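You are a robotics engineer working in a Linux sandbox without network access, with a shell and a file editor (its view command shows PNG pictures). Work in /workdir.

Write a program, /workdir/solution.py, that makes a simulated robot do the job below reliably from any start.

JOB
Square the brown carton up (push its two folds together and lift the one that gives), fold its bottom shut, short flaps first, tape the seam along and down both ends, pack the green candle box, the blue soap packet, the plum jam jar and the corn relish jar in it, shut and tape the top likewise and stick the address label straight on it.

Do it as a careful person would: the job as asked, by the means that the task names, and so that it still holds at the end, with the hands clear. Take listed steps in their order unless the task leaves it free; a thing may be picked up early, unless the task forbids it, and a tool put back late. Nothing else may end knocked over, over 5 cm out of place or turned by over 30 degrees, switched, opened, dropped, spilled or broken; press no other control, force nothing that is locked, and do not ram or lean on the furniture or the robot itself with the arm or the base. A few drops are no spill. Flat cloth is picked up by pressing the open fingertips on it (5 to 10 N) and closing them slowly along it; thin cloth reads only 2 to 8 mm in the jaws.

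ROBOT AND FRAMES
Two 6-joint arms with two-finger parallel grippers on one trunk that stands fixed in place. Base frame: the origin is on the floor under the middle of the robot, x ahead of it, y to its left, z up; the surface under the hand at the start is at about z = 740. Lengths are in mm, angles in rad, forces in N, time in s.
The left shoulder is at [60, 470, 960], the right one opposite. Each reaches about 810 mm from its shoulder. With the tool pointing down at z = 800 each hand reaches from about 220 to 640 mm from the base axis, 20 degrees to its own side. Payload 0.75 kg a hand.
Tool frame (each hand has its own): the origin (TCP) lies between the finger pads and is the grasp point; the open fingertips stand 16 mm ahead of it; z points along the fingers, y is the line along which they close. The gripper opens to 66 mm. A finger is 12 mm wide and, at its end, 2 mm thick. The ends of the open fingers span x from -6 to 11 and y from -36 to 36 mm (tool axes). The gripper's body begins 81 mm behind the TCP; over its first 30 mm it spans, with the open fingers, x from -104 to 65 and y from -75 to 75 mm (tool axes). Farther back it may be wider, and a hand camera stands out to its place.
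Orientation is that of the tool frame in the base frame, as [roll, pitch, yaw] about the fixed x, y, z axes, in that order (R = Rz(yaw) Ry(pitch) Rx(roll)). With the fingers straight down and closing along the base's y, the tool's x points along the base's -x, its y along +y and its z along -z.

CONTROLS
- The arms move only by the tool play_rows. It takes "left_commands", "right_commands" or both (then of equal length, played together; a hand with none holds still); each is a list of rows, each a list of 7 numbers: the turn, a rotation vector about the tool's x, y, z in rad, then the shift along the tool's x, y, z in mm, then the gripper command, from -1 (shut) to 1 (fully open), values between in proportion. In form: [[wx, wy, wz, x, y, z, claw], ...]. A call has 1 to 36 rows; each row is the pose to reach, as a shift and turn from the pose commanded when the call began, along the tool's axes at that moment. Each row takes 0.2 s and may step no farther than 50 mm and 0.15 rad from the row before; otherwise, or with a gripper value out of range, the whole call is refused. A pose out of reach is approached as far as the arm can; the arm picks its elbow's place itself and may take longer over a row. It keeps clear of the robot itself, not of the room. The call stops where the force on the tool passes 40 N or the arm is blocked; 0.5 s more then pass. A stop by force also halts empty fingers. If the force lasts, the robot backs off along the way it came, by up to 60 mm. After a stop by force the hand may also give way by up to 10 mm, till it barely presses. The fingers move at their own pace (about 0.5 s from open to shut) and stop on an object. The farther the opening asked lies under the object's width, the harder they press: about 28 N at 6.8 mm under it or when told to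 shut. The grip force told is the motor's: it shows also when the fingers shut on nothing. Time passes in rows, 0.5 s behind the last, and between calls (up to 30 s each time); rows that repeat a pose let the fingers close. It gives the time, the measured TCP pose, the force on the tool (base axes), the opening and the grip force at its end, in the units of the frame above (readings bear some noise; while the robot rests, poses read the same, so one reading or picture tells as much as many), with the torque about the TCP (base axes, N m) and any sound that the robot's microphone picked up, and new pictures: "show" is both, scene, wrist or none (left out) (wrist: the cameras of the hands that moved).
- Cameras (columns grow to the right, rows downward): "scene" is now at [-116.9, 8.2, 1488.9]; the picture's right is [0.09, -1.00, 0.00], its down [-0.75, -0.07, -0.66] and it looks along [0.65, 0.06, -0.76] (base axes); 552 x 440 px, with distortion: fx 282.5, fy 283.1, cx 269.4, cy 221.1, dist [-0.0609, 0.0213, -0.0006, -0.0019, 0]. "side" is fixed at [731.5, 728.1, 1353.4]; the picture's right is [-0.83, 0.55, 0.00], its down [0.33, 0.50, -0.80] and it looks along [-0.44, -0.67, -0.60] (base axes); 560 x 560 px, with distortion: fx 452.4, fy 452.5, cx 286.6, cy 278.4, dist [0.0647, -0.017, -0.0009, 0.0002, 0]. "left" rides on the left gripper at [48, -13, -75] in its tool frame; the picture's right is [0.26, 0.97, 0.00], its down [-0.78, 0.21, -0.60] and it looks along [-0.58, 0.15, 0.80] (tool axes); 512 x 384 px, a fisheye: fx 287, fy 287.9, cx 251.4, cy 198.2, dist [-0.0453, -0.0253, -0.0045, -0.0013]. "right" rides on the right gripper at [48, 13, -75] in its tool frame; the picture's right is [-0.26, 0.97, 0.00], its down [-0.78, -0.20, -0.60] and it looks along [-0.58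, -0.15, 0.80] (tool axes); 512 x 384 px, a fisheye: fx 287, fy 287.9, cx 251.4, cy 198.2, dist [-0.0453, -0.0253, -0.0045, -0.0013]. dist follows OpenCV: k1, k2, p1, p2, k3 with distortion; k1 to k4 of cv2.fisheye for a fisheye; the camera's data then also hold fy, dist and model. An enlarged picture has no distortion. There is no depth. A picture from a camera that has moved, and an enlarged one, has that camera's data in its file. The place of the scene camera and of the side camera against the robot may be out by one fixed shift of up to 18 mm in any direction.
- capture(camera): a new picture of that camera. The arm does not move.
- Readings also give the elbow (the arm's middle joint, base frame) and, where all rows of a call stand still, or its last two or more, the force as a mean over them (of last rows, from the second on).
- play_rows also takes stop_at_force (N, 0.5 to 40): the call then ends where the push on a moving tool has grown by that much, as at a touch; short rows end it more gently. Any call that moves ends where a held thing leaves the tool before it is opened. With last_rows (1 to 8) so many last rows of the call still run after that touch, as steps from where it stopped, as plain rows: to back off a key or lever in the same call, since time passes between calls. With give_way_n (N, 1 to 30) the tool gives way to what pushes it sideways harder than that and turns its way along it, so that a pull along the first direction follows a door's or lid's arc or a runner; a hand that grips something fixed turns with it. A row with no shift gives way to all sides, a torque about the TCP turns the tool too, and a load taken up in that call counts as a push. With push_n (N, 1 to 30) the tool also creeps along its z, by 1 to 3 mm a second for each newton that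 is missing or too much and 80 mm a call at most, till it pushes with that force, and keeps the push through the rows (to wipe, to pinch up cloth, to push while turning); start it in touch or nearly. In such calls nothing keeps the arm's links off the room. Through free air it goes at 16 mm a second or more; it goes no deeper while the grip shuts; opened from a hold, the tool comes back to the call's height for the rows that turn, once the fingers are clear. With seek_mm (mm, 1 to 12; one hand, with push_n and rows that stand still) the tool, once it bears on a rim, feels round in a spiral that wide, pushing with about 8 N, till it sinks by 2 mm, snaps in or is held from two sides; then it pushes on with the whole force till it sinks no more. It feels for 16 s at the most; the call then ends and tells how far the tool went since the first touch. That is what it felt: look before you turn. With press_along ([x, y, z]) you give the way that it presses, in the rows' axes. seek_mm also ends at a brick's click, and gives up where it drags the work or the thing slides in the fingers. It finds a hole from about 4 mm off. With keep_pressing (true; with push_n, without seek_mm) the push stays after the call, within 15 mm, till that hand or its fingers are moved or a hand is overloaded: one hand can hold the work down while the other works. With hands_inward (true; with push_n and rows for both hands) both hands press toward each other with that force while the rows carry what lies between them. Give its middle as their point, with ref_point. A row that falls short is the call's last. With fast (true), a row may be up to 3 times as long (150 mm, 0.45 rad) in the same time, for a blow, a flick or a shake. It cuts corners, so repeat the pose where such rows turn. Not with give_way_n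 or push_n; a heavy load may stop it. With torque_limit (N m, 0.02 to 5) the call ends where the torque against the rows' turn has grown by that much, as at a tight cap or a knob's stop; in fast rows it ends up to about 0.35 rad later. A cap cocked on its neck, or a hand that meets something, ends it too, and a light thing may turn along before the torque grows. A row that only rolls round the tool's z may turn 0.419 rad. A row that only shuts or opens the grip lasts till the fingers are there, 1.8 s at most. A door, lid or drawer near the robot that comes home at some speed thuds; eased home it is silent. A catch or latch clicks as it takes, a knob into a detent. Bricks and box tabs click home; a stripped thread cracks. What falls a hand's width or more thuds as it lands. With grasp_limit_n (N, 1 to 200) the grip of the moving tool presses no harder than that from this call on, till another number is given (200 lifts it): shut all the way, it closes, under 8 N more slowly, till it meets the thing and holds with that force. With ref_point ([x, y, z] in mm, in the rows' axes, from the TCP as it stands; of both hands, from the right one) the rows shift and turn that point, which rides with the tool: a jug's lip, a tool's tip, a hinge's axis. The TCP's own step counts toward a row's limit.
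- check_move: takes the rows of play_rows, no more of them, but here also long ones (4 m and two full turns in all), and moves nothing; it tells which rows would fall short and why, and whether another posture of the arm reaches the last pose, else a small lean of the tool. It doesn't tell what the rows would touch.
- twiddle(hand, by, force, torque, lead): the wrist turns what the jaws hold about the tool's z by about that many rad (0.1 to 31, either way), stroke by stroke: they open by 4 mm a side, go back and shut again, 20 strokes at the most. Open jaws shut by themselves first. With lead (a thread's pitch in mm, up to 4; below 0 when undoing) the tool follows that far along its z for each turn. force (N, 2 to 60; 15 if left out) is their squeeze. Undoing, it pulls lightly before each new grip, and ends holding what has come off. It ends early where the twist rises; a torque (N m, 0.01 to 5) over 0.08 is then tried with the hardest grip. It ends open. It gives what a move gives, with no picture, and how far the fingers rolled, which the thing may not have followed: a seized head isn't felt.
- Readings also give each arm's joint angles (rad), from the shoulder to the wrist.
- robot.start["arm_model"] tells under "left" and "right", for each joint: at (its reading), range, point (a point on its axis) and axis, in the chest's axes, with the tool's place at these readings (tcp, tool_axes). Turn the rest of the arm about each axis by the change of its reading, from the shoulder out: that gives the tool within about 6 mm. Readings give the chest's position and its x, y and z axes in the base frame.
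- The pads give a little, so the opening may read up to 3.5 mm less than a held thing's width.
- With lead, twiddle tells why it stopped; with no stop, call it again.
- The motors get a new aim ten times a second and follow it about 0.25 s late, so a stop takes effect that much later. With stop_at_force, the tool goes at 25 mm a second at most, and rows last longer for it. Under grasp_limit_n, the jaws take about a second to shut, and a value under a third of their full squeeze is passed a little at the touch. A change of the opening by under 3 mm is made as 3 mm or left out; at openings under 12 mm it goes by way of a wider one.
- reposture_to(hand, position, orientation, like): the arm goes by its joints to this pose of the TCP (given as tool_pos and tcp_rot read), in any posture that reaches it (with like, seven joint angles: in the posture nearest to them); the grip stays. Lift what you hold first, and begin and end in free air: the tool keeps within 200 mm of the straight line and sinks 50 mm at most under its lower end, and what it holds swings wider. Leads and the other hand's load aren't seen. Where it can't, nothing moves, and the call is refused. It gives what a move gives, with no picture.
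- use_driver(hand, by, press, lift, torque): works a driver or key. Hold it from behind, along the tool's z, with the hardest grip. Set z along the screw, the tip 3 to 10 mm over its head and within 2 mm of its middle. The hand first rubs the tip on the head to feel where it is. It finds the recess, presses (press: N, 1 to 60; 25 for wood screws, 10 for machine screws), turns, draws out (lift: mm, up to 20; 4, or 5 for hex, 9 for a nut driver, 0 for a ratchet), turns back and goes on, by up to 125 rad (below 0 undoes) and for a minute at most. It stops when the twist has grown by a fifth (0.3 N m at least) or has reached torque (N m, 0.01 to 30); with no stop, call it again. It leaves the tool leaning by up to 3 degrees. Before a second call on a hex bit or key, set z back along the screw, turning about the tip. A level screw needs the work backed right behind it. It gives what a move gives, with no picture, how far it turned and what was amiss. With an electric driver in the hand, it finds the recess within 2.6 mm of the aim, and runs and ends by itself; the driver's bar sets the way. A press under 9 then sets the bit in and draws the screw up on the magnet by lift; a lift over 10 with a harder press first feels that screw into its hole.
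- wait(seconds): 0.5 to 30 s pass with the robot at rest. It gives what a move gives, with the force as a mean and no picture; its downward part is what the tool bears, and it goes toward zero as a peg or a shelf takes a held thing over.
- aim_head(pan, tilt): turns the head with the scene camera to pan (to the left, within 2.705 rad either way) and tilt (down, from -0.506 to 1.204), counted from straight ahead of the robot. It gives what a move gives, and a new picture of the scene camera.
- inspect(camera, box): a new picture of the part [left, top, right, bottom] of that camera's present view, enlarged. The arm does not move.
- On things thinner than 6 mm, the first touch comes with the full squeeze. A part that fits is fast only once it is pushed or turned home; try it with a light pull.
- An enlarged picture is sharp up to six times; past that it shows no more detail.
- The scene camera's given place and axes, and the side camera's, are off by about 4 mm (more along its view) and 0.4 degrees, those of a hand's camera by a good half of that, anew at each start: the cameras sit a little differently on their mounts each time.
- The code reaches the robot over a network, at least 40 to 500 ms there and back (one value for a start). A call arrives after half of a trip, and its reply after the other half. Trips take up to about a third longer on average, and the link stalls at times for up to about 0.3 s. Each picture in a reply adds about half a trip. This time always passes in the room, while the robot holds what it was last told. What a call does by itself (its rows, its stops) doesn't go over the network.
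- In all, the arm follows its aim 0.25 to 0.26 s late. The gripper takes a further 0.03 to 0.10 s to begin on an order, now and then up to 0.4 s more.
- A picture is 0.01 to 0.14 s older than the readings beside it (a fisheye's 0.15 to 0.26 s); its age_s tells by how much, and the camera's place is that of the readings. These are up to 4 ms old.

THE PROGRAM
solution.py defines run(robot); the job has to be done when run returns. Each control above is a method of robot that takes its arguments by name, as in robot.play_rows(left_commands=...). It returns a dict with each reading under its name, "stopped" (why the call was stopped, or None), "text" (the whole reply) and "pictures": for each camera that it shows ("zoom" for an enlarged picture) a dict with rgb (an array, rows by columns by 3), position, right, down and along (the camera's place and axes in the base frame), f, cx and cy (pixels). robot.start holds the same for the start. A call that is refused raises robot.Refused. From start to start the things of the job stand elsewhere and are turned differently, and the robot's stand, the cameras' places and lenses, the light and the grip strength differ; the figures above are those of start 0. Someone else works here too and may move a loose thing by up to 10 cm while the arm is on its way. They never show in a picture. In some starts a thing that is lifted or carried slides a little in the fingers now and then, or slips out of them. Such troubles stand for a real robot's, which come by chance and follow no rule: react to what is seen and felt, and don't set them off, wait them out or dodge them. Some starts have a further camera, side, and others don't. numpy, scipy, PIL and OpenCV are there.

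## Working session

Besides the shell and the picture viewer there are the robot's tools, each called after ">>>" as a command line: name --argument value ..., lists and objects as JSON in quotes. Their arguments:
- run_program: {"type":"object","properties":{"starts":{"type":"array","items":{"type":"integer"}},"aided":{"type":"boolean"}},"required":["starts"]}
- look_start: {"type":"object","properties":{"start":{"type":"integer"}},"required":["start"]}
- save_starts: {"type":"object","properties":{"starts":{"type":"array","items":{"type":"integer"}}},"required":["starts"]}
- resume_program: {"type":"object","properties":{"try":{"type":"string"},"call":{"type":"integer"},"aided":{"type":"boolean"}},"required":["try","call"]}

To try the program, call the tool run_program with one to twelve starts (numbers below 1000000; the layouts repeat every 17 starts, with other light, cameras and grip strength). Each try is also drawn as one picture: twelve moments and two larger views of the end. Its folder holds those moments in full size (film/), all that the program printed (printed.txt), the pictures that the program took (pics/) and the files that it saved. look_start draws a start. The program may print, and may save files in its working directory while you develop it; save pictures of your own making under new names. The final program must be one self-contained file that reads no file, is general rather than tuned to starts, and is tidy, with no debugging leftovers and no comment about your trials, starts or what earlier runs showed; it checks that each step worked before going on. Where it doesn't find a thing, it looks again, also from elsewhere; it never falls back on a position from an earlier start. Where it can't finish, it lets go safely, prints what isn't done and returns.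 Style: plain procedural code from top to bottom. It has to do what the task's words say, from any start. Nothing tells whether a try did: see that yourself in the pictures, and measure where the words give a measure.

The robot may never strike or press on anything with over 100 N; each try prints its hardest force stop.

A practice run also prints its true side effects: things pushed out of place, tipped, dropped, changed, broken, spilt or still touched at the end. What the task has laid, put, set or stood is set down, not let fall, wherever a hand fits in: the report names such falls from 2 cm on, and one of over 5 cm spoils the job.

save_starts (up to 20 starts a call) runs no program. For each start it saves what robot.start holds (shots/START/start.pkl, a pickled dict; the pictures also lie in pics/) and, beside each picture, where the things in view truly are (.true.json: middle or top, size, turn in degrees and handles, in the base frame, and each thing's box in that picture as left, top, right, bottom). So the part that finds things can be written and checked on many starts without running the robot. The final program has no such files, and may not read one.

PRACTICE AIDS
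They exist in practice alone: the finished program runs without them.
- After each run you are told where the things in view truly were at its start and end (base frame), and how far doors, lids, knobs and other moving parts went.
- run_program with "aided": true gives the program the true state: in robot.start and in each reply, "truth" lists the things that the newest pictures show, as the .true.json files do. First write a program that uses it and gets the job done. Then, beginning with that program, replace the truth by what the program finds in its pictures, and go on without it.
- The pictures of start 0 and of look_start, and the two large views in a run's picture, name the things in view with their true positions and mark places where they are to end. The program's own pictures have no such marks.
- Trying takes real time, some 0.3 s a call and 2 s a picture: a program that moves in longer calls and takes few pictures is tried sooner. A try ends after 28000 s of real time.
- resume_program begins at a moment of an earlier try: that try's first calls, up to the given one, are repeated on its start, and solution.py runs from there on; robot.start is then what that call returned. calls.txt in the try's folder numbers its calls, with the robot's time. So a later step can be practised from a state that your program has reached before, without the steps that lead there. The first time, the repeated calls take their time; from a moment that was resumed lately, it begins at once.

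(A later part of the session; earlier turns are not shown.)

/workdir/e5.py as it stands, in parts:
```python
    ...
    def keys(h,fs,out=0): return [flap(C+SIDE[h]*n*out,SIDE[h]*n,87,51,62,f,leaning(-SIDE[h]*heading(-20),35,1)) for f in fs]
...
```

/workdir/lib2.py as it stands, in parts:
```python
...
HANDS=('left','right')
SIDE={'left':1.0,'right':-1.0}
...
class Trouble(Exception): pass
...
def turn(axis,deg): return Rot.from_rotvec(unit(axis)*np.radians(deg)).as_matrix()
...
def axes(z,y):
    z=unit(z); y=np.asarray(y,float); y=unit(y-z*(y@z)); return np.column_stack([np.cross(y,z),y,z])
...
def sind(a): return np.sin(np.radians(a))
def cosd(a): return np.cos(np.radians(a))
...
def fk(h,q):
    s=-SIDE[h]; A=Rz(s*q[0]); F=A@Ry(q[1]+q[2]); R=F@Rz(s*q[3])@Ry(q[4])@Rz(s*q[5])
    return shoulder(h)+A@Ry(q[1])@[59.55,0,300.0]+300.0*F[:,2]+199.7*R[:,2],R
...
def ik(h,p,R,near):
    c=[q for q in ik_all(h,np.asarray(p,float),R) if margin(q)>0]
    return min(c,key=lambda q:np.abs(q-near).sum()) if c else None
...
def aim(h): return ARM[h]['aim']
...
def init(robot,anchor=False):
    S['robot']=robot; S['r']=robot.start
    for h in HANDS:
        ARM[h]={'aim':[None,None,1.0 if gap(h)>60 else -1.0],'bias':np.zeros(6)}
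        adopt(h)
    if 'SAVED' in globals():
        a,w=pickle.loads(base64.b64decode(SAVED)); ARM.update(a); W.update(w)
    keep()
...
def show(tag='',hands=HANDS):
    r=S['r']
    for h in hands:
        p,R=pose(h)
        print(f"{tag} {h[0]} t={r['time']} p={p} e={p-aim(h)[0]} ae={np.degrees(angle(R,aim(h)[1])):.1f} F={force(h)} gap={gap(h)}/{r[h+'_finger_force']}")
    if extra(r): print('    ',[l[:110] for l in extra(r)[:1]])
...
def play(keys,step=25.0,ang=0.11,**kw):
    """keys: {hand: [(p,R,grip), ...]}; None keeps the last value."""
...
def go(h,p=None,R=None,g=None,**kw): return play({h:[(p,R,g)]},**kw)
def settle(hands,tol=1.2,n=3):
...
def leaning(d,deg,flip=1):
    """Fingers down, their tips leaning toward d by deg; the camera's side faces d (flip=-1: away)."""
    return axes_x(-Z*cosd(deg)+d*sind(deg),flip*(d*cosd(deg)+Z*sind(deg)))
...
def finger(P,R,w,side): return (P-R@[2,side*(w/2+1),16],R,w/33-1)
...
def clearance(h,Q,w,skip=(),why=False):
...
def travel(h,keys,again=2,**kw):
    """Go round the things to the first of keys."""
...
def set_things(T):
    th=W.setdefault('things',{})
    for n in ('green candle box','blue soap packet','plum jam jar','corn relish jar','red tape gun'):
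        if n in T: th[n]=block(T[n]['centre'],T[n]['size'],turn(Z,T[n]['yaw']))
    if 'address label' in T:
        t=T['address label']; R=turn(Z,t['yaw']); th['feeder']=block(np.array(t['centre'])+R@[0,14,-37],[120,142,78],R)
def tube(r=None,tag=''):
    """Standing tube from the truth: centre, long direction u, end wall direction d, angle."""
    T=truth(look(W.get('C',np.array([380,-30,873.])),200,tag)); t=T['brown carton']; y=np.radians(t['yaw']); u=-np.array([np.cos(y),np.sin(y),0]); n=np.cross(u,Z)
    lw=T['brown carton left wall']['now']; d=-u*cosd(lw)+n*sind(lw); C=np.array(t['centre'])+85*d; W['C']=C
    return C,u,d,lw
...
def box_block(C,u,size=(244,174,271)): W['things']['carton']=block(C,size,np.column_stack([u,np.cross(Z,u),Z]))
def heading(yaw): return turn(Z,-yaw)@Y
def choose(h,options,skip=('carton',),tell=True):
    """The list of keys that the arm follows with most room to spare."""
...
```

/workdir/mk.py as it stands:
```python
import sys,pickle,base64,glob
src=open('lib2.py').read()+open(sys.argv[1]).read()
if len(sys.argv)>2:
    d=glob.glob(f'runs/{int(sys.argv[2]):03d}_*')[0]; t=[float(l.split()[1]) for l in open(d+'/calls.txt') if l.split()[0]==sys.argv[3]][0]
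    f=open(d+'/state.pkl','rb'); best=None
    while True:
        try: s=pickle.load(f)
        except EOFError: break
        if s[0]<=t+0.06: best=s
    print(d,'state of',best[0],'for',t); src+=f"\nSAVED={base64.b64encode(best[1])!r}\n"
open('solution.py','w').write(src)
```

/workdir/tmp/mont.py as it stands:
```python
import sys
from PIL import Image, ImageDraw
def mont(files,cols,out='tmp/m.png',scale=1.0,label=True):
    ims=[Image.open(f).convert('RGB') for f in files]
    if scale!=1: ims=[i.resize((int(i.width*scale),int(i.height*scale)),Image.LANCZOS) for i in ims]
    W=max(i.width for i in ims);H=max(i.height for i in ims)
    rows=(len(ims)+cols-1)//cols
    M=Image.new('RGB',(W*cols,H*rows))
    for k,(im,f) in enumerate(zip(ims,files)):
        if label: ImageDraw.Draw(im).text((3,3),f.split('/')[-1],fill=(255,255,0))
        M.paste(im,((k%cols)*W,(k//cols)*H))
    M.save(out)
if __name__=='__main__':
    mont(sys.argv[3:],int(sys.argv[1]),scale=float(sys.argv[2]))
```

>>> resume_program --try "037_start3" --call 45 --aided true

```text
start 3: the program ran to its end; ended at 170 s after 22 calls; force stops 0; side effects: farm carton front bottom is still touched; picture: runs/038_start3/film.png
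truly, at the start (base frame, mm): brown carton middle [415.0, 5.0, 742.0], turned -90.0 degrees; green candle box middle [415.0, 325.0, 760.0], turned 98.0 degrees; brown carton inside top [370.0, 5.0, 828.0], turned -90.0 degrees; blue soap packet middle [410.0, 198.0, 755.0], turned -4.0 degrees; plum jam jar middle [311.0, 368.0, 773.0], turned 159.0 degrees; corn relish jar middle [305.0, 205.0, 773.0], turned -90.0 degrees; address label middle [495.0, -400.0, 815.0], turned -90.0 degrees; red tape gun middle [550.0, 306.0, 769.0], turned -82.0 degrees; brown carton front bottom flap middle [321.0, 5.0, 742.0], turned to 0.0 degrees (shut 90.0, open 0.0); brown carton left bottom flap middle [325.0, 40.0, 749.0], turned to 0.0 degrees (shut 90.0, open 0.0); brown carton back bottom flap middle [321.0, -165.0, 752.0], turned to 0.0 degrees (shut 90.0, open 0.0); brown carton left wall middle [415.0, 40.0, 749.0], turned to 2.0 degrees (shut 90.0, open 0.0); brown carton back wall middle [415.0, -165.0, 752.0], turned to 178.0 degrees (shut 90.0, open 0.0); brown carton left top flap middle [505.0, 40.0, 749.0], turned to 0.0 degrees (shut 90.0, open 0.0); brown carton front top flap middle [509.0, 5.0, 742.0], turned to 0.0 degrees (shut 90.0, open 0.0); brown carton back top flap middle [509.0, -165.0, 752.0], turned to 0.0 degrees (shut 90.0, open 0.0)
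truly, at the end (base frame, mm): brown carton middle [504.0, 67.0, 901.0], turned -128.0 degrees; green candle box middle [415.0, 325.0, 760.0], turned 98.0 degrees; brown carton inside top [580.0, 20.0, 939.0], turned -128.0 degrees; blue soap packet middle [468.0, 235.0, 755.0], turned -4.0 degrees; plum jam jar middle [311.0, 368.0, 773.0], turned 159.0 degrees; corn relish jar middle [305.0, 205.0, 773.0], turned -90.0 degrees; address label middle [495.0, -400.0, 815.0], turned -90.0 degrees; brown carton front bottom flap middle [523.0, 81.0, 992.0], turned to 0.8 degrees (shut 90.0, open 0.0); brown carton front top flap middle [486.0, 52.0, 810.0], turned to 1.0 degrees (shut 90.0, open 0.0); brown carton left bottom flap middle [648.0, 107.0, 958.0], turned to -0.2 degrees (shut 90.0, open 0.0); brown carton left wall middle [630.0, 92.0, 871.0], turned to 76.2 degrees (shut 90.0, open 0.0); brown carton right bottom flap middle [503.0, -80.0, 1017.0], turned to 0.1 degrees (shut 90.0, open 0.0); brown carton right wall middle [485.0, -94.0, 930.0], turned to 76.2 degrees (shut 90.0, open 0.0); brown carton left top flap middle [612.0, 78.0, 784.0], turned to 1.4 degrees (shut 90.0, open 0.0); brown carton back bottom flap middle [630.0, -54.0, 991.0], turned to -0.0 degrees (shut 90.0, open 0.0); brown carton back wall middle [612.0, -69.0, 901.0], turned to 103.8 degrees (shut 90.0, open 0.0)
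truly, parts that move: brown carton front bottom flap turns from 90 (shut) to 0 (open) degrees: 0 at the start, -1 to 2.8 on the way, 0.8 at the end; brown carton left bottom flap turns from 90 (shut) to 0 (open) degrees: 0 at the start, -0.2 to 0 on the way, -0.2 at the end; brown carton back bottom flap turns from 90 (shut) to 0 (open) degrees: 0 at the start, 0 to 0 on the way, -0 at the end; brown carton left wall turns from 90 (shut) to 0 (open) degrees: 2 at the start, 2 to 135 on the way, 76.2 at the end; brown carton back wall turns from 90 (shut) to 0 (open) degrees: 178 at the start, 45 to 178 on the way, 103.8 at the end; brown carton left top flap turns from 90 (shut) to 0 (open) degrees: 0 at the start, 0 to 1.4 on the way, 1.4 at the end; brown carton front top flap turns from 90 (shut) to 0 (open) degrees: 0 at the start, -1.9 to 1.4 on the way, 1 at the end; brown carton back top flap turns from 90 (shut) to 0 (open) degrees: 0 at the start, 0 to 1.2 on the way, 1.2 at the end
6.0] yaw=-127.0 tilt=90 z=[826.0, 927.0]  bbf=0 bw=105 fbf=0 lbf=-0 ltf=-0 lw=75 rbf=-0 rtf=-0 rw=75
left option 4 margin 0.31 clear 53 q4 0.55
right option 0 margin 0.20 clear 60 q4 1.06
over l t=130.4 p=[357.6  73.  884. ] e=[10.8 10.3  0.5] ae=2.9 F=[-4.5 19.1  4.6] gap=65.9/0.1
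over r t=130.4 p=[ 349.7 -104.8  877.5] e=[ 16.1 -11.   -3.4] ae=3.2 F=[  5.8 -19.5   2.3] gap=65.9/0.0
over TRUTH c=[280.0, 12.0, 876.0] yaw=-153.0 tilt=89 z=[826.0, 927.0]  btf=1 bw=45 fbf=0 ftf=-2 lbf=0 lw=135 rbf=-0 rtf=-0 rw=135
free TRUTH c=[298.0, 71.0, 876.0] yaw=-144.0 tilt=90 z=[826.0, 927.0]  bw=97 fbf=0 ftf=-1 lbf=0 ltf=-0 lw=83 rbf=-0 rtf=-0 rw=83
[339.5  -3.2 876. ] [ 0.8  0.6 -0. ]
left option 5 margin 0.34 clear 129 q4 1.54
right option 0 margin 0.85 clear 59 q4 0.63
6 l t=161.0 p=[377.3 102.3 971.1] e=[ 8.8 -8.3 36.1] ae=8.9 F=[ 4.8 -1.1 26.7] gap=65.9/0.1
6 r t=161.0 p=[221.2   1.3 933.8] e=[ 2.2  0.2 -1.2] ae=0.6 F=[-0.4  1.1  2.1] gap=65.9/0.1
 TRUTH c=[437.0, 81.0, 876.0] yaw=-149.0 tilt=90 z=[826.0, 927.0]  bbf=-0 bw=102 fbf=3 ftf=-0 lbf=-0 lw=78 rbf=0 rtf=-0 rw=78
!! 162.7 ['stopped in row 4 (left hand): the arm was blocked (hand on something outside); the commanded pose is now the measured one']
10 l t=162.7 p=[374.9  94.5 981.3] e=[0. 0. 0.] ae=0.0 F=[ 3.4 -1.7  1.1] gap=65.9/0.0
10 r t=162.7 p=[226.7   1.7 943.5] e=[0. 0. 0.] ae=0.0 F=[0.1 2.  0.4] gap=65.9/0.0
     ['stopped in row 4 (left hand): the arm was blocked (hand on something outside); the commanded pose is now the m']
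 TRUTH c=[440.0, 76.0, 876.0] yaw=-148.0 tilt=90 z=[826.0, 927.0]  bbf=-0 bw=104 fbf=2 ftf=-0 lbf=-0 lw=76 rbf=0 rtf=-0 rw=76
!! 165.3 ['stopped in row 10 (left hand): the arm was blocked (hand on something outside); the commanded pose is now the measured one']
14 l t=165.3 p=[ 372.6   68.  1010.5] e=[0. 0. 0.] ae=0.0 F=[ 2.2 -1.2  1.5] gap=57.7/0.1
14 r t=165.3 p=[245.4 -12.6 953. ] e=[0. 0. 0.] ae=0.0 F=[ 0.1 -2.2 -0.4] gap=58.1/0.1
     ['stopped in row 10 (left hand): the arm was blocked (hand on something outside); the commanded pose is now the ']
 TRUTH c=[471.0, 46.0, 876.0] yaw=-131.0 tilt=90 z=[826.0, 927.0]  bbf=-0 bw=107 fbf=-1 ftf=-0 lbf=-0 lw=73 rbf=0 rtf=-0 rw=73
16 l t=170.0 p=[458.2 125.8 970.2] e=[ 4.  -1.8 17. ] ae=4.8 F=[-6.   2.9 10.2] gap=39.8/0.0
16 r t=170.0 p=[183.7 -69.4 957.5] e=[3.6 2.4 4.3] ae=0.9 F=[ 0.2  4.4 -1.2] gap=40.2/0.1
 TRUTH c=[504.0, 67.0, 901.0] yaw=-128.0 tilt=93 z=[822.0, 979.0]  bbf=-0 bw=104 fbf=1 ftf=1 lbf=-0 ltf=1 lw=76 rbf=0 rw=76
```

View /workdir/runs/038_start3/film.png

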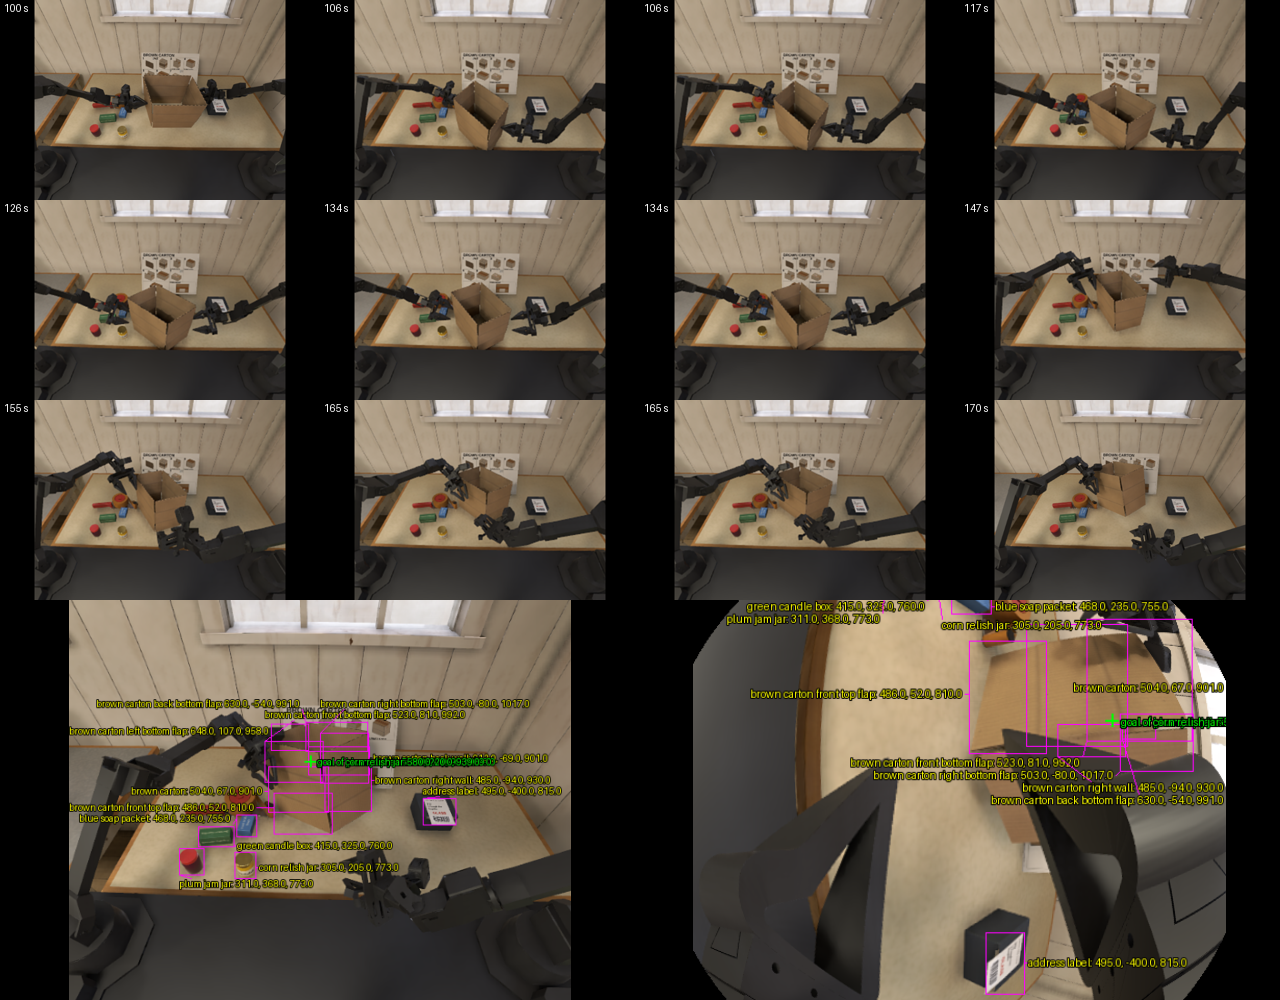

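```bash
cd /workdir && python3 tmp/mont.py 4 0.6 $(ls runs/038_start3/pics/*.png | tail -7 | head -4); cat runs/038_start3/calls.txt | tail -22 | tr '\n' ';'
```

```text
46 108.3 s play_rows;47 108.4 s inspect;48 116.9 s play_rows;49 121.7 s play_rows;50 126.0 s play_rows;51 130.4 s play_rows;52 130.6 s inspect;53 133.7 s play_rows;54 133.8 s inspect;55 139.8 s play_rows;56 147.3 s play_rows;57 154.4 s play_rows;58 155.3 s play_rows;59 156.4 s play_rows;60 161.0 s play_rows;61 161.2 s inspect;62 162.7 s play_rows;63 162.8 s inspect;64 165.3 s play_rows;65 165.5 s inspect;66 170.0 s play_rows;67 170.2 s inspect;
```

View /workdir/tmp/m.png

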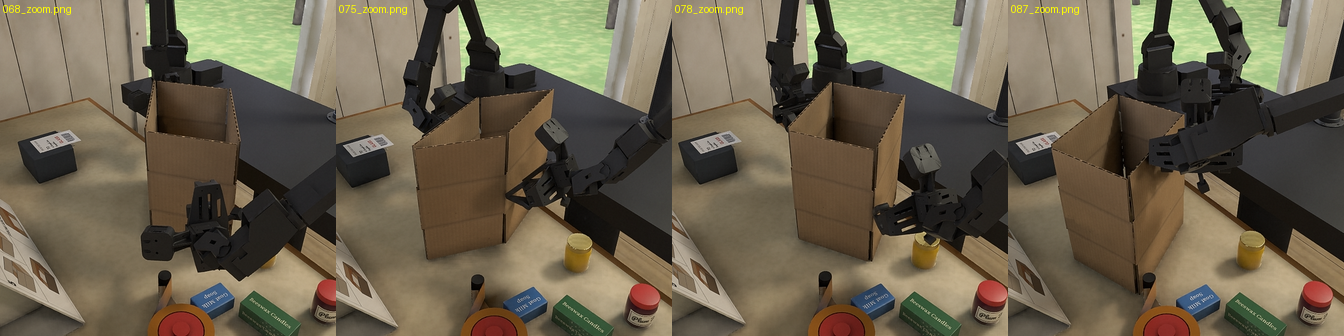

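```bash
cd /workdir && cat > tmp/t2.py <<'E'
import pickle,lib2
from lib2 import *
f=open('runs/038_start3/state.pkl','rb'); st=[]
while True:
    try: st.append(pickle.load(f))
    except EOFError: break
print([s[0] for s in st])
def load(t):
    a,w=pickle.loads([s for s in st if s[0]<=t+.06][-1][1]); ARM.update(a); W.update(w)
load(154.4); end={h:ARM[h]['next'] for h in HANDS}
for h,t in (('left',133.8),('right',139.8)):
    load(154.4); th=W['things']; load(t); W['things']=th; ARM[h]['next']=end[h]
    def fake(keys,**kw):
        Q=[ARM[h]['q']]
        for k in keys[h]: Q.append(ik(h,k[0],k[1],Q[-1]))
        for q in Q[::3]: print(h,q.round(2).tolist(),fk(h,q)[0],clearance(h,[q],66,why=True))
        raise SystemExit
    lib2.play=fake
    try: travel(h,[(*fk(h,end[h][0]),1)])
    except SystemExit: pass
E
python3 tmp/t2.py
```

```text
[106.6, 108.3, 108.3, 116.9, 126.0, 130.4, 130.4, 133.7, 133.7, 139.8, 154.4, 155.3, 156.4, 161.0, 161.0, 162.7, 162.7, 165.3, 165.3, 170.0, 170.0]
left [0.39, 0.38, 2.11, 1.51, 0.99, -2.39] [374.  161.4 883.5] {'carton': 19}
left [0.2, 0.38, 2.06, 1.51, 1.09, -2.29] [429.7 215.9 912.7] {}
left [0.17, 0.38, 1.91, 1.44, 1.19, -2.17] [455.1 215.  952.7] {}
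left [0.23, 0.38, 1.71, 1.33, 1.27, -2.03] [460.7 184.8 997.3] {}
left [0.29, 0.39, 1.51, 1.23, 1.36, -1.9] [ 458.2  158.9 1040.4] {}
left [0.35, 0.4, 1.31, 1.12, 1.45, -1.77] [ 449.9  137.7 1081.7] {}
left [0.41, 0.41, 1.12, 1.01, 1.53, -1.64] [ 437.5  121.7 1121.6] {}
left [0.44, 0.48, 1.02, 0.92, 1.66, -1.59] [ 427.9  122.1 1099.8] {}
right [0.36, 0.32, 2.48, 1.85, 1.14, -2.8] [ 305.9 -192.5  880.9] {}
right [0.22, 0.31, 2.38, 1.65, 1.23, -2.82] [ 333.  -215.2  903.7] {}
right [0.09, 0.31, 2.28, 1.45, 1.32, -2.84] [ 354.3 -249.7  920.6] {}
right [-0.04, 0.3, 2.17, 1.25, 1.42, -2.86] [ 369.4 -294.8  931.9] {}
right [-0.17, 0.29, 2.07, 1.05, 1.51, -2.87] [ 377.8 -349.5  939.1] {}
right [-0.3, 0.28, 1.97, 0.85, 1.6, -2.89] [ 378.4 -412.3  944.8] {}
right [-0.25, 0.25, 1.93, 0.86, 1.49, -2.82] [ 404.1 -404.   949.2] {}
right [-0.11, 0.2, 1.92, 0.96, 1.28, -2.69] [ 440.6 -355.3  961.7] {}
right [0.03, 0.16, 1.91, 1.07, 1.08, -2.57] [ 468.7 -304.9  984. ] {}
right [0.17, 0.12, 1.9, 1.18, 0.87, -2.44] [ 486.2 -255.3 1014. ] {}
right [0.31, 0.07, 1.89, 1.28, 0.66, -2.31] [ 492.3 -209.2 1048.8] {}
right [0.45, 0.03, 1.88, 1.39, 0.46, -2.19] [ 487.3 -168.8 1085.3] {}
right [0.59, -0.01, 1.87, 1.5, 0.25, -2.06] [ 472.3 -136.1 1120.2] {}
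right [0.73, -0.06, 1.86, 1.6, 0.04, -1.94] [ 448.9 -111.7 1150.7] {}
right [0.87, -0.1, 1.85, 1.71, -0.16, -1.81] [ 418.9  -95.7 1174.5] {}
right [1.01, -0.15, 1.84, 1.82, -0.37, -1.69] [ 383.7  -87.5 1190.4] {}
right [1.15, -0.19, 1.82, 1.92, -0.58, -1.56] [ 344.   -86.6 1198.2] {}
right [1.29, -0.23, 1.81, 2.03, -0.78, -1.44] [ 300.7  -92.5 1198.7] {}
right [1.43, -0.28, 1.8, 2.14, -0.99, -1.31] [ 254.2 -105.2 1193.5] {}
right [1.57, -0.32, 1.79, 2.24, -1.2, -1.19] [ 205.7 -125.6 1184.9] {}
right [1.6, -0.14, 1.89, 2.13, -1.04, -1.2] [ 193.   -69.4 1106.9] {}
right [1.64, 0.03, 1.98, 2.02, -0.87, -1.21] [ 170.4  -34.1 1015. ] {'carton': 23}
```

```bash
cd /workdir && ls runs/038_start3/film; python3 - <<'E'
from PIL import Image
import glob
fs=sorted(glob.glob('runs/038_start3/film/*.png'))
ims=[Image.open(fs[i]).crop((130,90,430,330)).resize((600,480),Image.LANCZOS) for i in (6,7,8)]
M=Image.new('RGB',(1800,480))
for i,m in enumerate(ims): M.paste(m,(600*i,0))
M.resize((1500,400)).save('tmp/m.png')
E
```

```text
00_100s.png
01_106s.png
02_106s.png
03_117s.png
04_126s.png
05_134s.png
06_134s.png
07_147s.png
08_155s.png
09_165s.png
10_165s.png
11_170s.png
```

View /workdir/tmp/m.png

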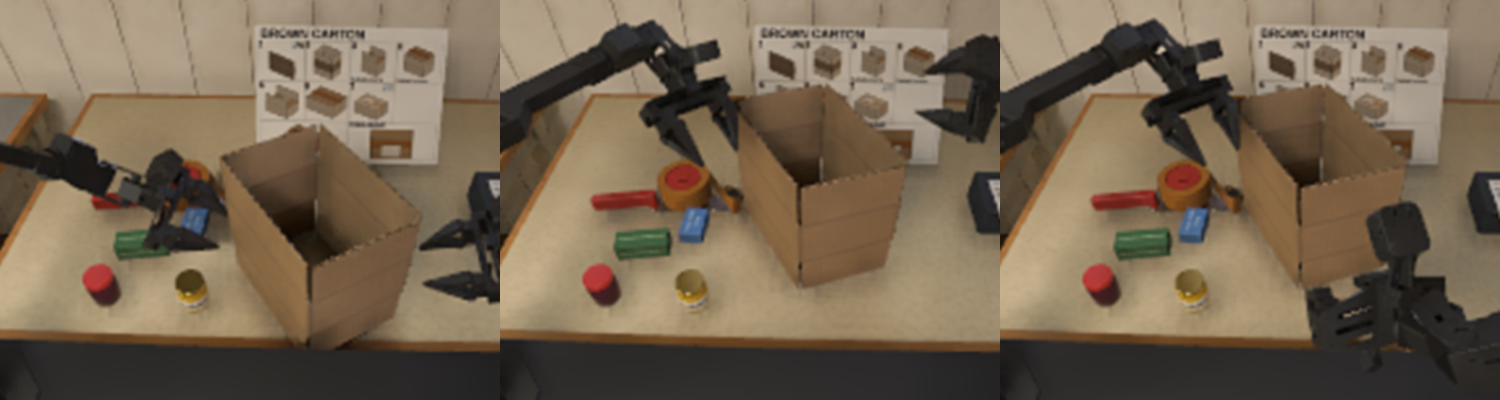

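```bash
cd /workdir
cat > e7.py <<'E'
def short(C,u,d,h,inward,high,lean=35,e=0):
    s=SIDE[h]; P=C+s*(u*(124-inward)-e*d)+Z*(49+high); R=leaning(-s*u,lean,-1); return (P-R@[2,0,16],R,-1)
def vfold(C,u,h,inward,high,rho,w,sg,side=1,L=45,lean=55,az=0):
    o=SIDE[h]*u; m=side*np.cross(Z,u); z=-o*sind(lean)-Z*cosd(lean); top=-o*cosd(lean)+Z*sind(lean)
    P=C+o*(123-inward)+Z*(49+high)+(87-L)*m
    return finger(P,turn(Z,az)@axes(z,sg*(m*cosd(rho)+top*sind(rho))),w,-sg)
def approach(make):
    for attempt in range(3):
        C,u,d,lw=tube(); box_block(C,u,(244+174*abs(cosd(lw)),174,271)); set_things({t['name']:t for t in W['truth']})
        K={h:choose(h,make(h,C,u,d)) for h in HANDS}
        for h in HANDS: travel(h,K[h])
        if np.linalg.norm(tube()[0]-C)<6: settle(HANDS); return K
        print('MOVED')
def run(robot):
    init(robot)
    play({h:[(aim(h)[0]-aim(h)[1][:,2]*30,)] for h in HANDS},step=10)
    path=[(-25,72),(0,72),(12,70),(25,64),(38,52),(48,35),(52,15),(52,0),(48,-15),(40,-28),(45,0),(30,70)]
    K=approach(lambda h,C,u,d:[[short(C,u,d,h,*p,lean=l,e=8) for p in path] for l in (35,42)])
    for a,b in ((1,4),(4,6),(6,8),(8,10),(10,12)):
        play({h:K[h][a:b] for h in HANDS},step=7); show(f'{b}'); tube()
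    path=[(25,45,15,66),(35,20,15,66),(35,-8,15,66)]+[(35,-8,p,66) for p in (35,55,75,95)]+[(35,-8,95,w) for w in (58,50,42,34)]+[(10,0,95,40),(-45,2,95,40)]
    K=approach(lambda h,C,u,d:[[vfold(C,u,h,*p,sg,az=az) for p in [(-20,75,15,66)]+path] for az in (0,-8,8) for sg in (1,-1)])
    for a,b in ((1,4),(4,8),(8,12),(12,14)):
        play({h:K[h][a:b] for h in HANDS},step=7); show(f'{b}'); tube()
E
python3 mk.py e7.py 038 47 && python3 dry.py 3 2>&1| grep -v "TRUTH\|''\| t=" | cut -c1-200 | tail -12
```

```text
runs/038_start3 state of 108.3 for 108.4
left option 1 margin 0.56 clear 144 q4 1.30
right option 0 margin 0.92 clear 87 q4 0.34
left option 1 margin 0.60 clear 123 q4 1.32
right option 3 margin 0.61 clear 32 q4 0.44
DRY done 28 calls 46.7 s
```

>>> resume_program --try "038_start3" --call 47 --aided true

```text
start 3: the program crashed; ended at 157 s after 31 calls; force stops 0; side effects: farm carton left bottom is still touched; picture: runs/039_start3/film.png
truly, at the start (base frame, mm): brown carton middle [415.0, 5.0, 742.0], turned -90.0 degrees; green candle box middle [415.0, 325.0, 760.0], turned 98.0 degrees; brown carton inside top [370.0, 5.0, 828.0], turned -90.0 degrees; blue soap packet middle [410.0, 198.0, 755.0], turned -4.0 degrees; plum jam jar middle [311.0, 368.0, 773.0], turned 159.0 degrees; corn relish jar middle [305.0, 205.0, 773.0], turned -90.0 degrees; address label middle [495.0, -400.0, 815.0], turned -90.0 degrees; red tape gun middle [550.0, 306.0, 769.0], turned -82.0 degrees; brown carton front bottom flap middle [321.0, 5.0, 742.0], turned to 0.0 degrees (shut 90.0, open 0.0); brown carton left bottom flap middle [325.0, 40.0, 749.0], turned to 0.0 degrees (shut 90.0, open 0.0); brown carton back bottom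 flap middle [321.0, -165.0, 752.0], turned to 0.0 degrees (shut 90.0, open 0.0); brown carton left wall middle [415.0, 40.0, 749.0], turned to 2.0 degrees (shut 90.0, open 0.0); brown carton back wall middle [415.0, -165.0, 752.0], turned to 178.0 degrees (shut 90.0, open 0.0); brown carton left top flap middle [505.0, 40.0, 749.0], turned to 0.0 degrees (shut 90.0, open 0.0); brown carton front top flap middle [509.0, 5.0, 742.0], turned to 0.0 degrees (shut 90.0, open 0.0); brown carton back top flap middle [509.0, -165.0, 752.0], turned to 0.0 degrees (shut 90.0, open 0.0)
truly, at the end (base frame, mm): brown carton middle [250.0, 62.0, 876.0], turned -90.0 degrees; green candle box middle [415.0, 325.0, 760.0], turned 98.0 degrees; brown carton inside top [337.0, 62.0, 921.0], turned -90.0 degrees; blue soap packet middle [468.0, 235.0, 755.0], turned -4.0 degrees; plum jam jar middle [311.0, 368.0, 773.0], turned 159.0 degrees; corn relish jar middle [305.0, 205.0, 773.0], turned -90.0 degrees; address label middle [495.0, -400.0, 815.0], turned -90.0 degrees; brown carton right bottom flap middle [318.0, -111.0, 966.0], turned to -0.7 degrees (shut 90.0, open 0.0); brown carton front bottom flap middle [250.0, 62.0, 970.0], turned to -0.4 degrees (shut 90.0, open 0.0); brown carton left bottom flap middle [321.0, 133.0, 966.0], turned to -0.7 degrees (shut 90.0, open 0.0); brown carton right wall middle [319.0, -110.0, 876.0], turned to 53.0 degrees (shut 90.0, open 0.0); brown carton back bottom flap middle [390.0, -40.0, 970.0], turned to -0.1 degrees (shut 90.0, open 0.0); brown carton left wall middle [321.0, 133.0, 876.0], turned to 53.0 degrees (shut 90.0, open 0.0); brown carton back wall middle [390.0, -40.0, 876.0], turned to 127.0 degrees (shut 90.0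, open 0.0); brown carton right top flap middle [319.0, -110.0, 787.0], turned to -0.0 degrees (shut 90.0, open 0.0); brown carton left top flap middle [321.0, 133.0, 787.0], turned to 0.0 degrees (shut 90.0, open 0.0)
truly, parts that move: brown carton front bottom flap turns from 90 (shut) to 0 (open) degrees: 0 at the start, -0.4 to 0.2 on the way, -0.4 at the end; brown carton left bottom flap turns from 90 (shut) to 0 (open) degrees: 0 at the start, -0.7 to 1.5 on the way, -0.7 at the end; brown carton back bottom flap turns from 90 (shut) to 0 (open) degrees: 0 at the start, -0.1 to 0 on the way, -0.1 at the end; brown carton left wall turns from 90 (shut) to 0 (open) degrees: 2 at the start, 2 to 105.5 on the way, 53 at the end; brown carton back wall turns from 90 (shut) to 0 (open) degrees: 178 at the start, 74.5 to 178 on the way, 127 at the end; brown carton left top flap turns from 90 (shut) to 0 (open) degrees: 0 at the start, 0 to 0 on the way, 0 at the end; brown carton front top flap turns from 90 (shut) to 0 (open) degrees: 0 at the start, -1.5 to 1.4 on the way, -1.5 at the end; brown carton back top flap turns from 90 (shut) to 0 (open) degrees: 0 at the start, 0 to 0 on the way, 0 at the end
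 43.0, 876.0] yaw=-83.0 tilt=90 z=[826.0, 927.0]  bbf=-0 bw=145 fbf=0 lbf=2 ltf=-0 lw=35 rbf=2 rtf=-0 rw=35
8 l t=133.3 p=[375.2  60.7 939.1] e=[0.3 0.8 0.9] ae=0.3 F=[0.6 1.1 3.2] gap=0.0/18.3
8 r t=133.3 p=[292.8 -83.3 940.1] e=[ 4.9 -2.1  0.8] ae=0.1 F=[ 0.  -0.2  4.1] gap=0.0/18.8
 TRUTH c=[272.0, 43.0, 876.0] yaw=-77.0 tilt=90 z=[826.0, 927.0]  bbf=-0 bw=147 fbf=-0 lbf=2 ltf=-0 lw=33 rbf=2 rtf=-0 rw=33
10 l t=135.4 p=[383.   70.5 909.2] e=[ 0.9  1.1 -1. ] ae=0.6 F=[ 1.2 -0.8  1.4] gap=0.0/18.5
10 r t=135.4 p=[293.9 -83.6 937.9] e=[13.2  7.2 26.6] ae=4.4 F=[ 3.4 -1.5 27.9] gap=0.0/18.7
 TRUTH c=[273.0, 44.0, 876.0] yaw=-77.0 tilt=90 z=[826.0, 927.0]  bbf=-0 bw=143 fbf=-0 ftf=-2 lbf=1 ltf=-0 lw=37 rbf=2 rw=37
12 l t=139.5 p=[ 388.1   78.2 1009.6] e=[-0.   0.8  1.4] ae=0.5 F=[ 0.  -0.5 -2.5] gap=0.0/18.0
12 r t=139.5 p=[ 275.5  -98.8 1011.5] e=[ 0.9 -0.   2.2] ae=0.3 F=[ 0.1  0.1 -3.4] gap=0.0/18.7
 TRUTH c=[252.0, 25.0, 877.0] yaw=-77.0 tilt=90 z=[826.0, 929.0]  bbf=-0 bw=134 fbf=-0 lbf=1 ltf=-0 lw=46 rbf=1 rtf=-0 rw=46
 TRUTH c=[252.0, 25.0, 877.0] yaw=-77.0 tilt=90 z=[826.0, 929.0]  bbf=-0 bw=134 fbf=-0 lbf=1 ltf=-0 lw=46 rbf=1 rtf=-0 rw=46
left option 3 margin 0.65 clear 73 q4 0.39
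right option 0 margin 0.86 clear 91 q4 0.90
 TRUTH c=[262.0, 37.0, 876.0] yaw=-76.0 tilt=90 z=[826.0, 927.0]  bbf=-0 bw=130 fbf=-0 lbf=-0 ltf=0 lw=50 rbf=-1 rtf=-0 rw=50
MOVED
 TRUTH c=[262.0, 37.0, 876.0] yaw=-76.0 tilt=90 z=[826.0, 927.0]  bbf=-0 bw=130 fbf=-0 lbf=-0 ltf=0 lw=50 rbf=-1 rtf=-0 rw=50
left option 3 margin 0.63 clear 76 q4 0.42
right option 0 margin 0.94 clear 100 q4 0.91
 TRUTH c=[260.0, 46.0, 881.0] yaw=-80.0 tilt=92 z=[826.0, 936.0]  bbf=-0 bw=128 fbf=-0 lbf=-0 ltf=0 lw=52 rbf=-1 rtf=-0 rw=52
MOVED
 TRUTH c=[260.0, 46.0, 881.0] yaw=-80.0 tilt=92 z=[826.0, 936.0]  bbf=-0 bw=128 fbf=-0 lbf=-0 ltf=0 lw=52 rbf=-1 rtf=-0 rw=52
left option 1 margin 0.60 clear 81 q4 0.36
right option 0 margin 0.91 clear 97 q4 0.81
 TRUTH c=[250.0, 62.0, 876.0] yaw=-90.0 tilt=90 z=[826.0, 927.0]  bbf=-0 bw=127 fbf=-0 lbf=-1 ltf=0 lw=53 rbf=-1 rtf=-0 rw=53
MOVED
Traceback (most recent call last):
  File "solution.py", line 339, in run
    play({h:K[h][a:b] for h in HANDS},step=7); show(f'{b}'); tube()
            ~^^^
TypeError: 'NoneType' object is not subscriptable
```

```bash
cd /workdir; head -14 runs/039_start3/printed.txt | cut -c1-200; python3 tmp/mont.py 4 0.65 $(ls runs/039_start3/pics/*.png | tail -15 | head -4); ls runs/039_start3/pics/*.png | wc -l
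```

```text
 TRUTH c=[279.0, 56.0, 876.0] yaw=-127.0 tilt=90 z=[826.0, 927.0]  bbf=0 bw=105 fbf=0 lbf=-0 ltf=-0 lw=75 rbf=-0 rtf=-0 rw=75
left option 1 margin 0.56 clear 144 q4 1.30
right option 0 margin 0.92 clear 87 q4 0.34
 TRUTH c=[279.0, 56.0, 876.0] yaw=-127.0 tilt=90 z=[826.0, 927.0]  bbf=0 bw=105 fbf=0 lbf=-0 ltf=-0 lw=75 rbf=-0 rtf=-0 rw=75
4 l t=129.1 p=[ 391.4   81.8 1001.7] e=[ 0.3  0.4 -0.5] ae=0.9 F=[ 7.3 -3.8  0.4] gap=0.0/18.2
4 r t=129.1 p=[ 273.4 -103.1 1005. ] e=[ 1.8 -0.3  1.7] ae=0.4 F=[-1.5 -2.9  0. ] gap=0.0/19.3
 TRUTH c=[277.0, 46.0, 876.0] yaw=-96.0 tilt=90 z=[826.0, 927.0]  bbf=0 bw=131 fbf=0 lbf=2 ltf=-0 lw=49 rbf=2 rtf=-0 rw=49
6 l t=131.2 p=[378.4  64.4 973.1] e=[ 1.1  1.3 -0.1] ae=0.5 F=[2.1 0.6 1.9] gap=0.0/18.1
6 r t=131.2 p=[289.5 -84.9 976.7] e=[ 4.  -0.5  2.4] ae=0.4 F=[-2.7 -4.2  0.4] gap=0.0/19.0
 TRUTH c=[279.0, 43.0, 876.0] yaw=-83.0 tilt=90 z=[826.0, 927.0]  bbf=-0 bw=145 fbf=0 lbf=2 ltf=-0 lw=35 rbf=2 rtf=-0 rw=35
8 l t=133.3 p=[375.2  60.7 939.1] e=[0.3 0.8 0.9] ae=0.3 F=[0.6 1.1 3.2] gap=0.0/18.3
8 r t=133.3 p=[292.8 -83.3 940.1] e=[ 4.9 -2.1  0.8] ae=0.1 F=[ 0.  -0.2  4.1] gap=0.0/18.8
 TRUTH c=[272.0, 43.0, 876.0] yaw=-77.0 tilt=90 z=[826.0, 927.0]  bbf=-0 bw=147 fbf=-0 lbf=2 ltf=-0 lw=33 rbf=2 rtf=-0 rw=33
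10 l t=135.4 p=[383.   70.5 909.2] e=[ 0.9  1.1 -1. ] ae=0.6 F=[ 1.2 -0.8  1.4] gap=0.0/18.5
14
```

View /workdir/tmp/m.png

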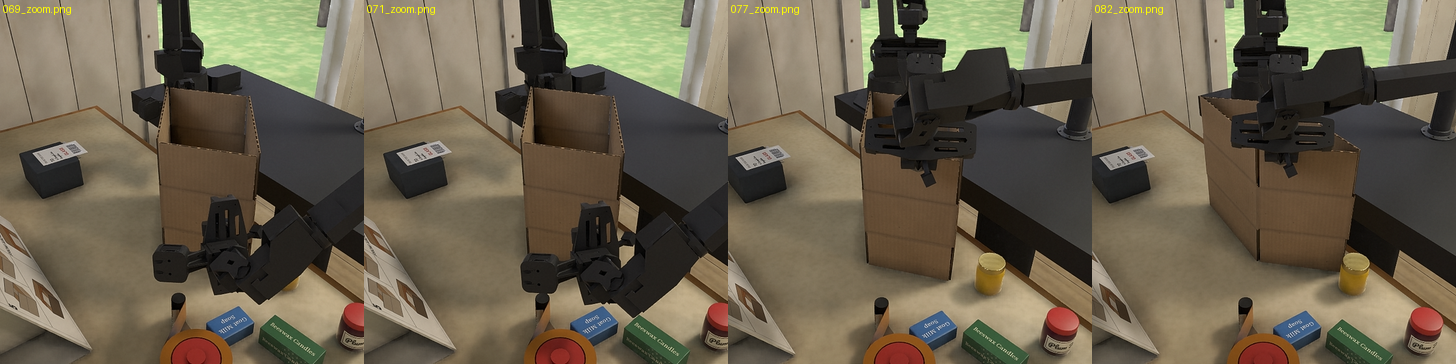

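```bash
cd /workdir
cat >> lib2.py <<'E'
def put(P,R,w,side=0): return (P-R@[2,side*(w/2+1),16],R,w/33-1)
def approach(make,hands=HANDS):
    for attempt in range(3):
        C,u,d,lw=tube(); box_block(C,u,(244+174*abs(cosd(lw)),174,271)); set_things({t['name']:t for t in W['truth']})
        K={h:choose(h,make(h,C,u,lw)) for h in hands}
        for h in hands: travel(h,K[h])
        if np.linalg.norm(tube()[0]-C)<6: settle(hands); return K
        print('MOVED')
    raise Trouble('moved')
E
cat > e7.py <<'E'
def pinch(F,u,up,w,lean,sg):
    n=np.cross(Z,u); return put(F+Z*(112+up),axes(-Z*cosd(lean)-u*sind(lean),sg*n),w)
def push(F,u,lw,inward,high,lean,sg,w=52,l=52):
    d=-u*cosd(lw)+np.cross(u,Z)*sind(lw); o=np.cross(d,Z); P=F-122*u+l*d+o*(2-inward)+Z*(49+high)
    return put(P,leaning(-o,lean,sg),w)
def vfold(C,u,inward,high,rho,w,sg,L=45,lean=55,az=0):
    m=np.cross(u,Z); z=-u*sind(lean)-Z*cosd(lean); top=-u*cosd(lean)+Z*sind(lean)
    return put(C+u*(123-inward)+Z*(49+high)+(87-L)*m,turn(Z,az)@axes(z,sg*(m*cosd(rho)+top*sind(rho))),w,-sg)
def run(robot):
    init(robot)
    play({h:[(aim(h)[0]-aim(h)[1][:,2]*30,)] for h in HANDS},step=10)
    U=heading(42); D=np.array([365,-10,876.]); G=D+87*np.cross(Z,U)
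    def make(h,C,u,lw):
        F=C-87*(-u*cosd(lw)+np.cross(u,Z)*sind(lw))
        if h=='left': return [[pinch(F+30*u,u,60,66,l,sg),pinch(F+30*u,u,0,66,l,sg),pinch(F+30*u,u,0,0,l,sg),pinch(F+30*u,u,0,0,l,sg),pinch(G+30*U,U,0,0,l,sg)] for l in (10,0,20) for sg in (1,-1)]
        return [[push(G,U,lw-5,-25,40,l,sg),push(G,U,lw,0,40,l,sg)]+[push(G,U,90,40*sind(f),40*cosd(f),l,sg) for f in (0,15,30,45,60,75,90,105)] for l in (45,55,35) for sg in (-1,1)]
    K=approach(make)
    play({'left':K['left'][1:]},step=12); show('pinched',['left']); tube()
    for a,b in ((1,3),(3,6),(6,10)):
        play({'right':K['right'][a:b]},step=6); show(f'{b}'); tube()
    play({'left':[(aim('left')[0],None,1),(aim('left')[0]+Z*60,None,1)]}); C,u,d,lw=tube(); box_block(C,u)
    path=[(-25,50,15,66)]+[(r*sind(f),r*cosd(f),15,66) for f,r in ((0,50),(20,50),(45,46),(75,38),(103,35))]+[(35,-8,p,66) for p in (35,55,75,90)]+[(35,-8,90,w) for w in (58,50,42)]+[(10,0,90,50),(-45,2,90,50)]
    k=choose('left',[[vfold(C,u,*p,sg,az=az) for p in path] for az in (0,-8,8) for sg in (1,-1)]); travel('left',k); settle(['left'])
    for a,b in ((1,6),(6,10),(10,13),(13,15)):
        play({'left':k[a:b]},step=7); show(f'{b}',['left']); tube()
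    go('right',aim('right')[0]-aim('right')[1][:,2]*90,step=12); tube()
E
python3 mk.py e7.py 038 47 && python3 dry.py 3 2>&1| grep -v "TRUTH\|''\| t=" | cut -c1-200 | tail -12
```

```text
runs/038_start3 state of 108.3 for 108.4
left option 1 margin 0.54 clear 158 q4 1.42
right option 4 margin 0.21 clear 92 q4 0.47
left option 5 margin 0.33 clear 140 q4 1.33
DRY done 28 calls 54.0 s
```

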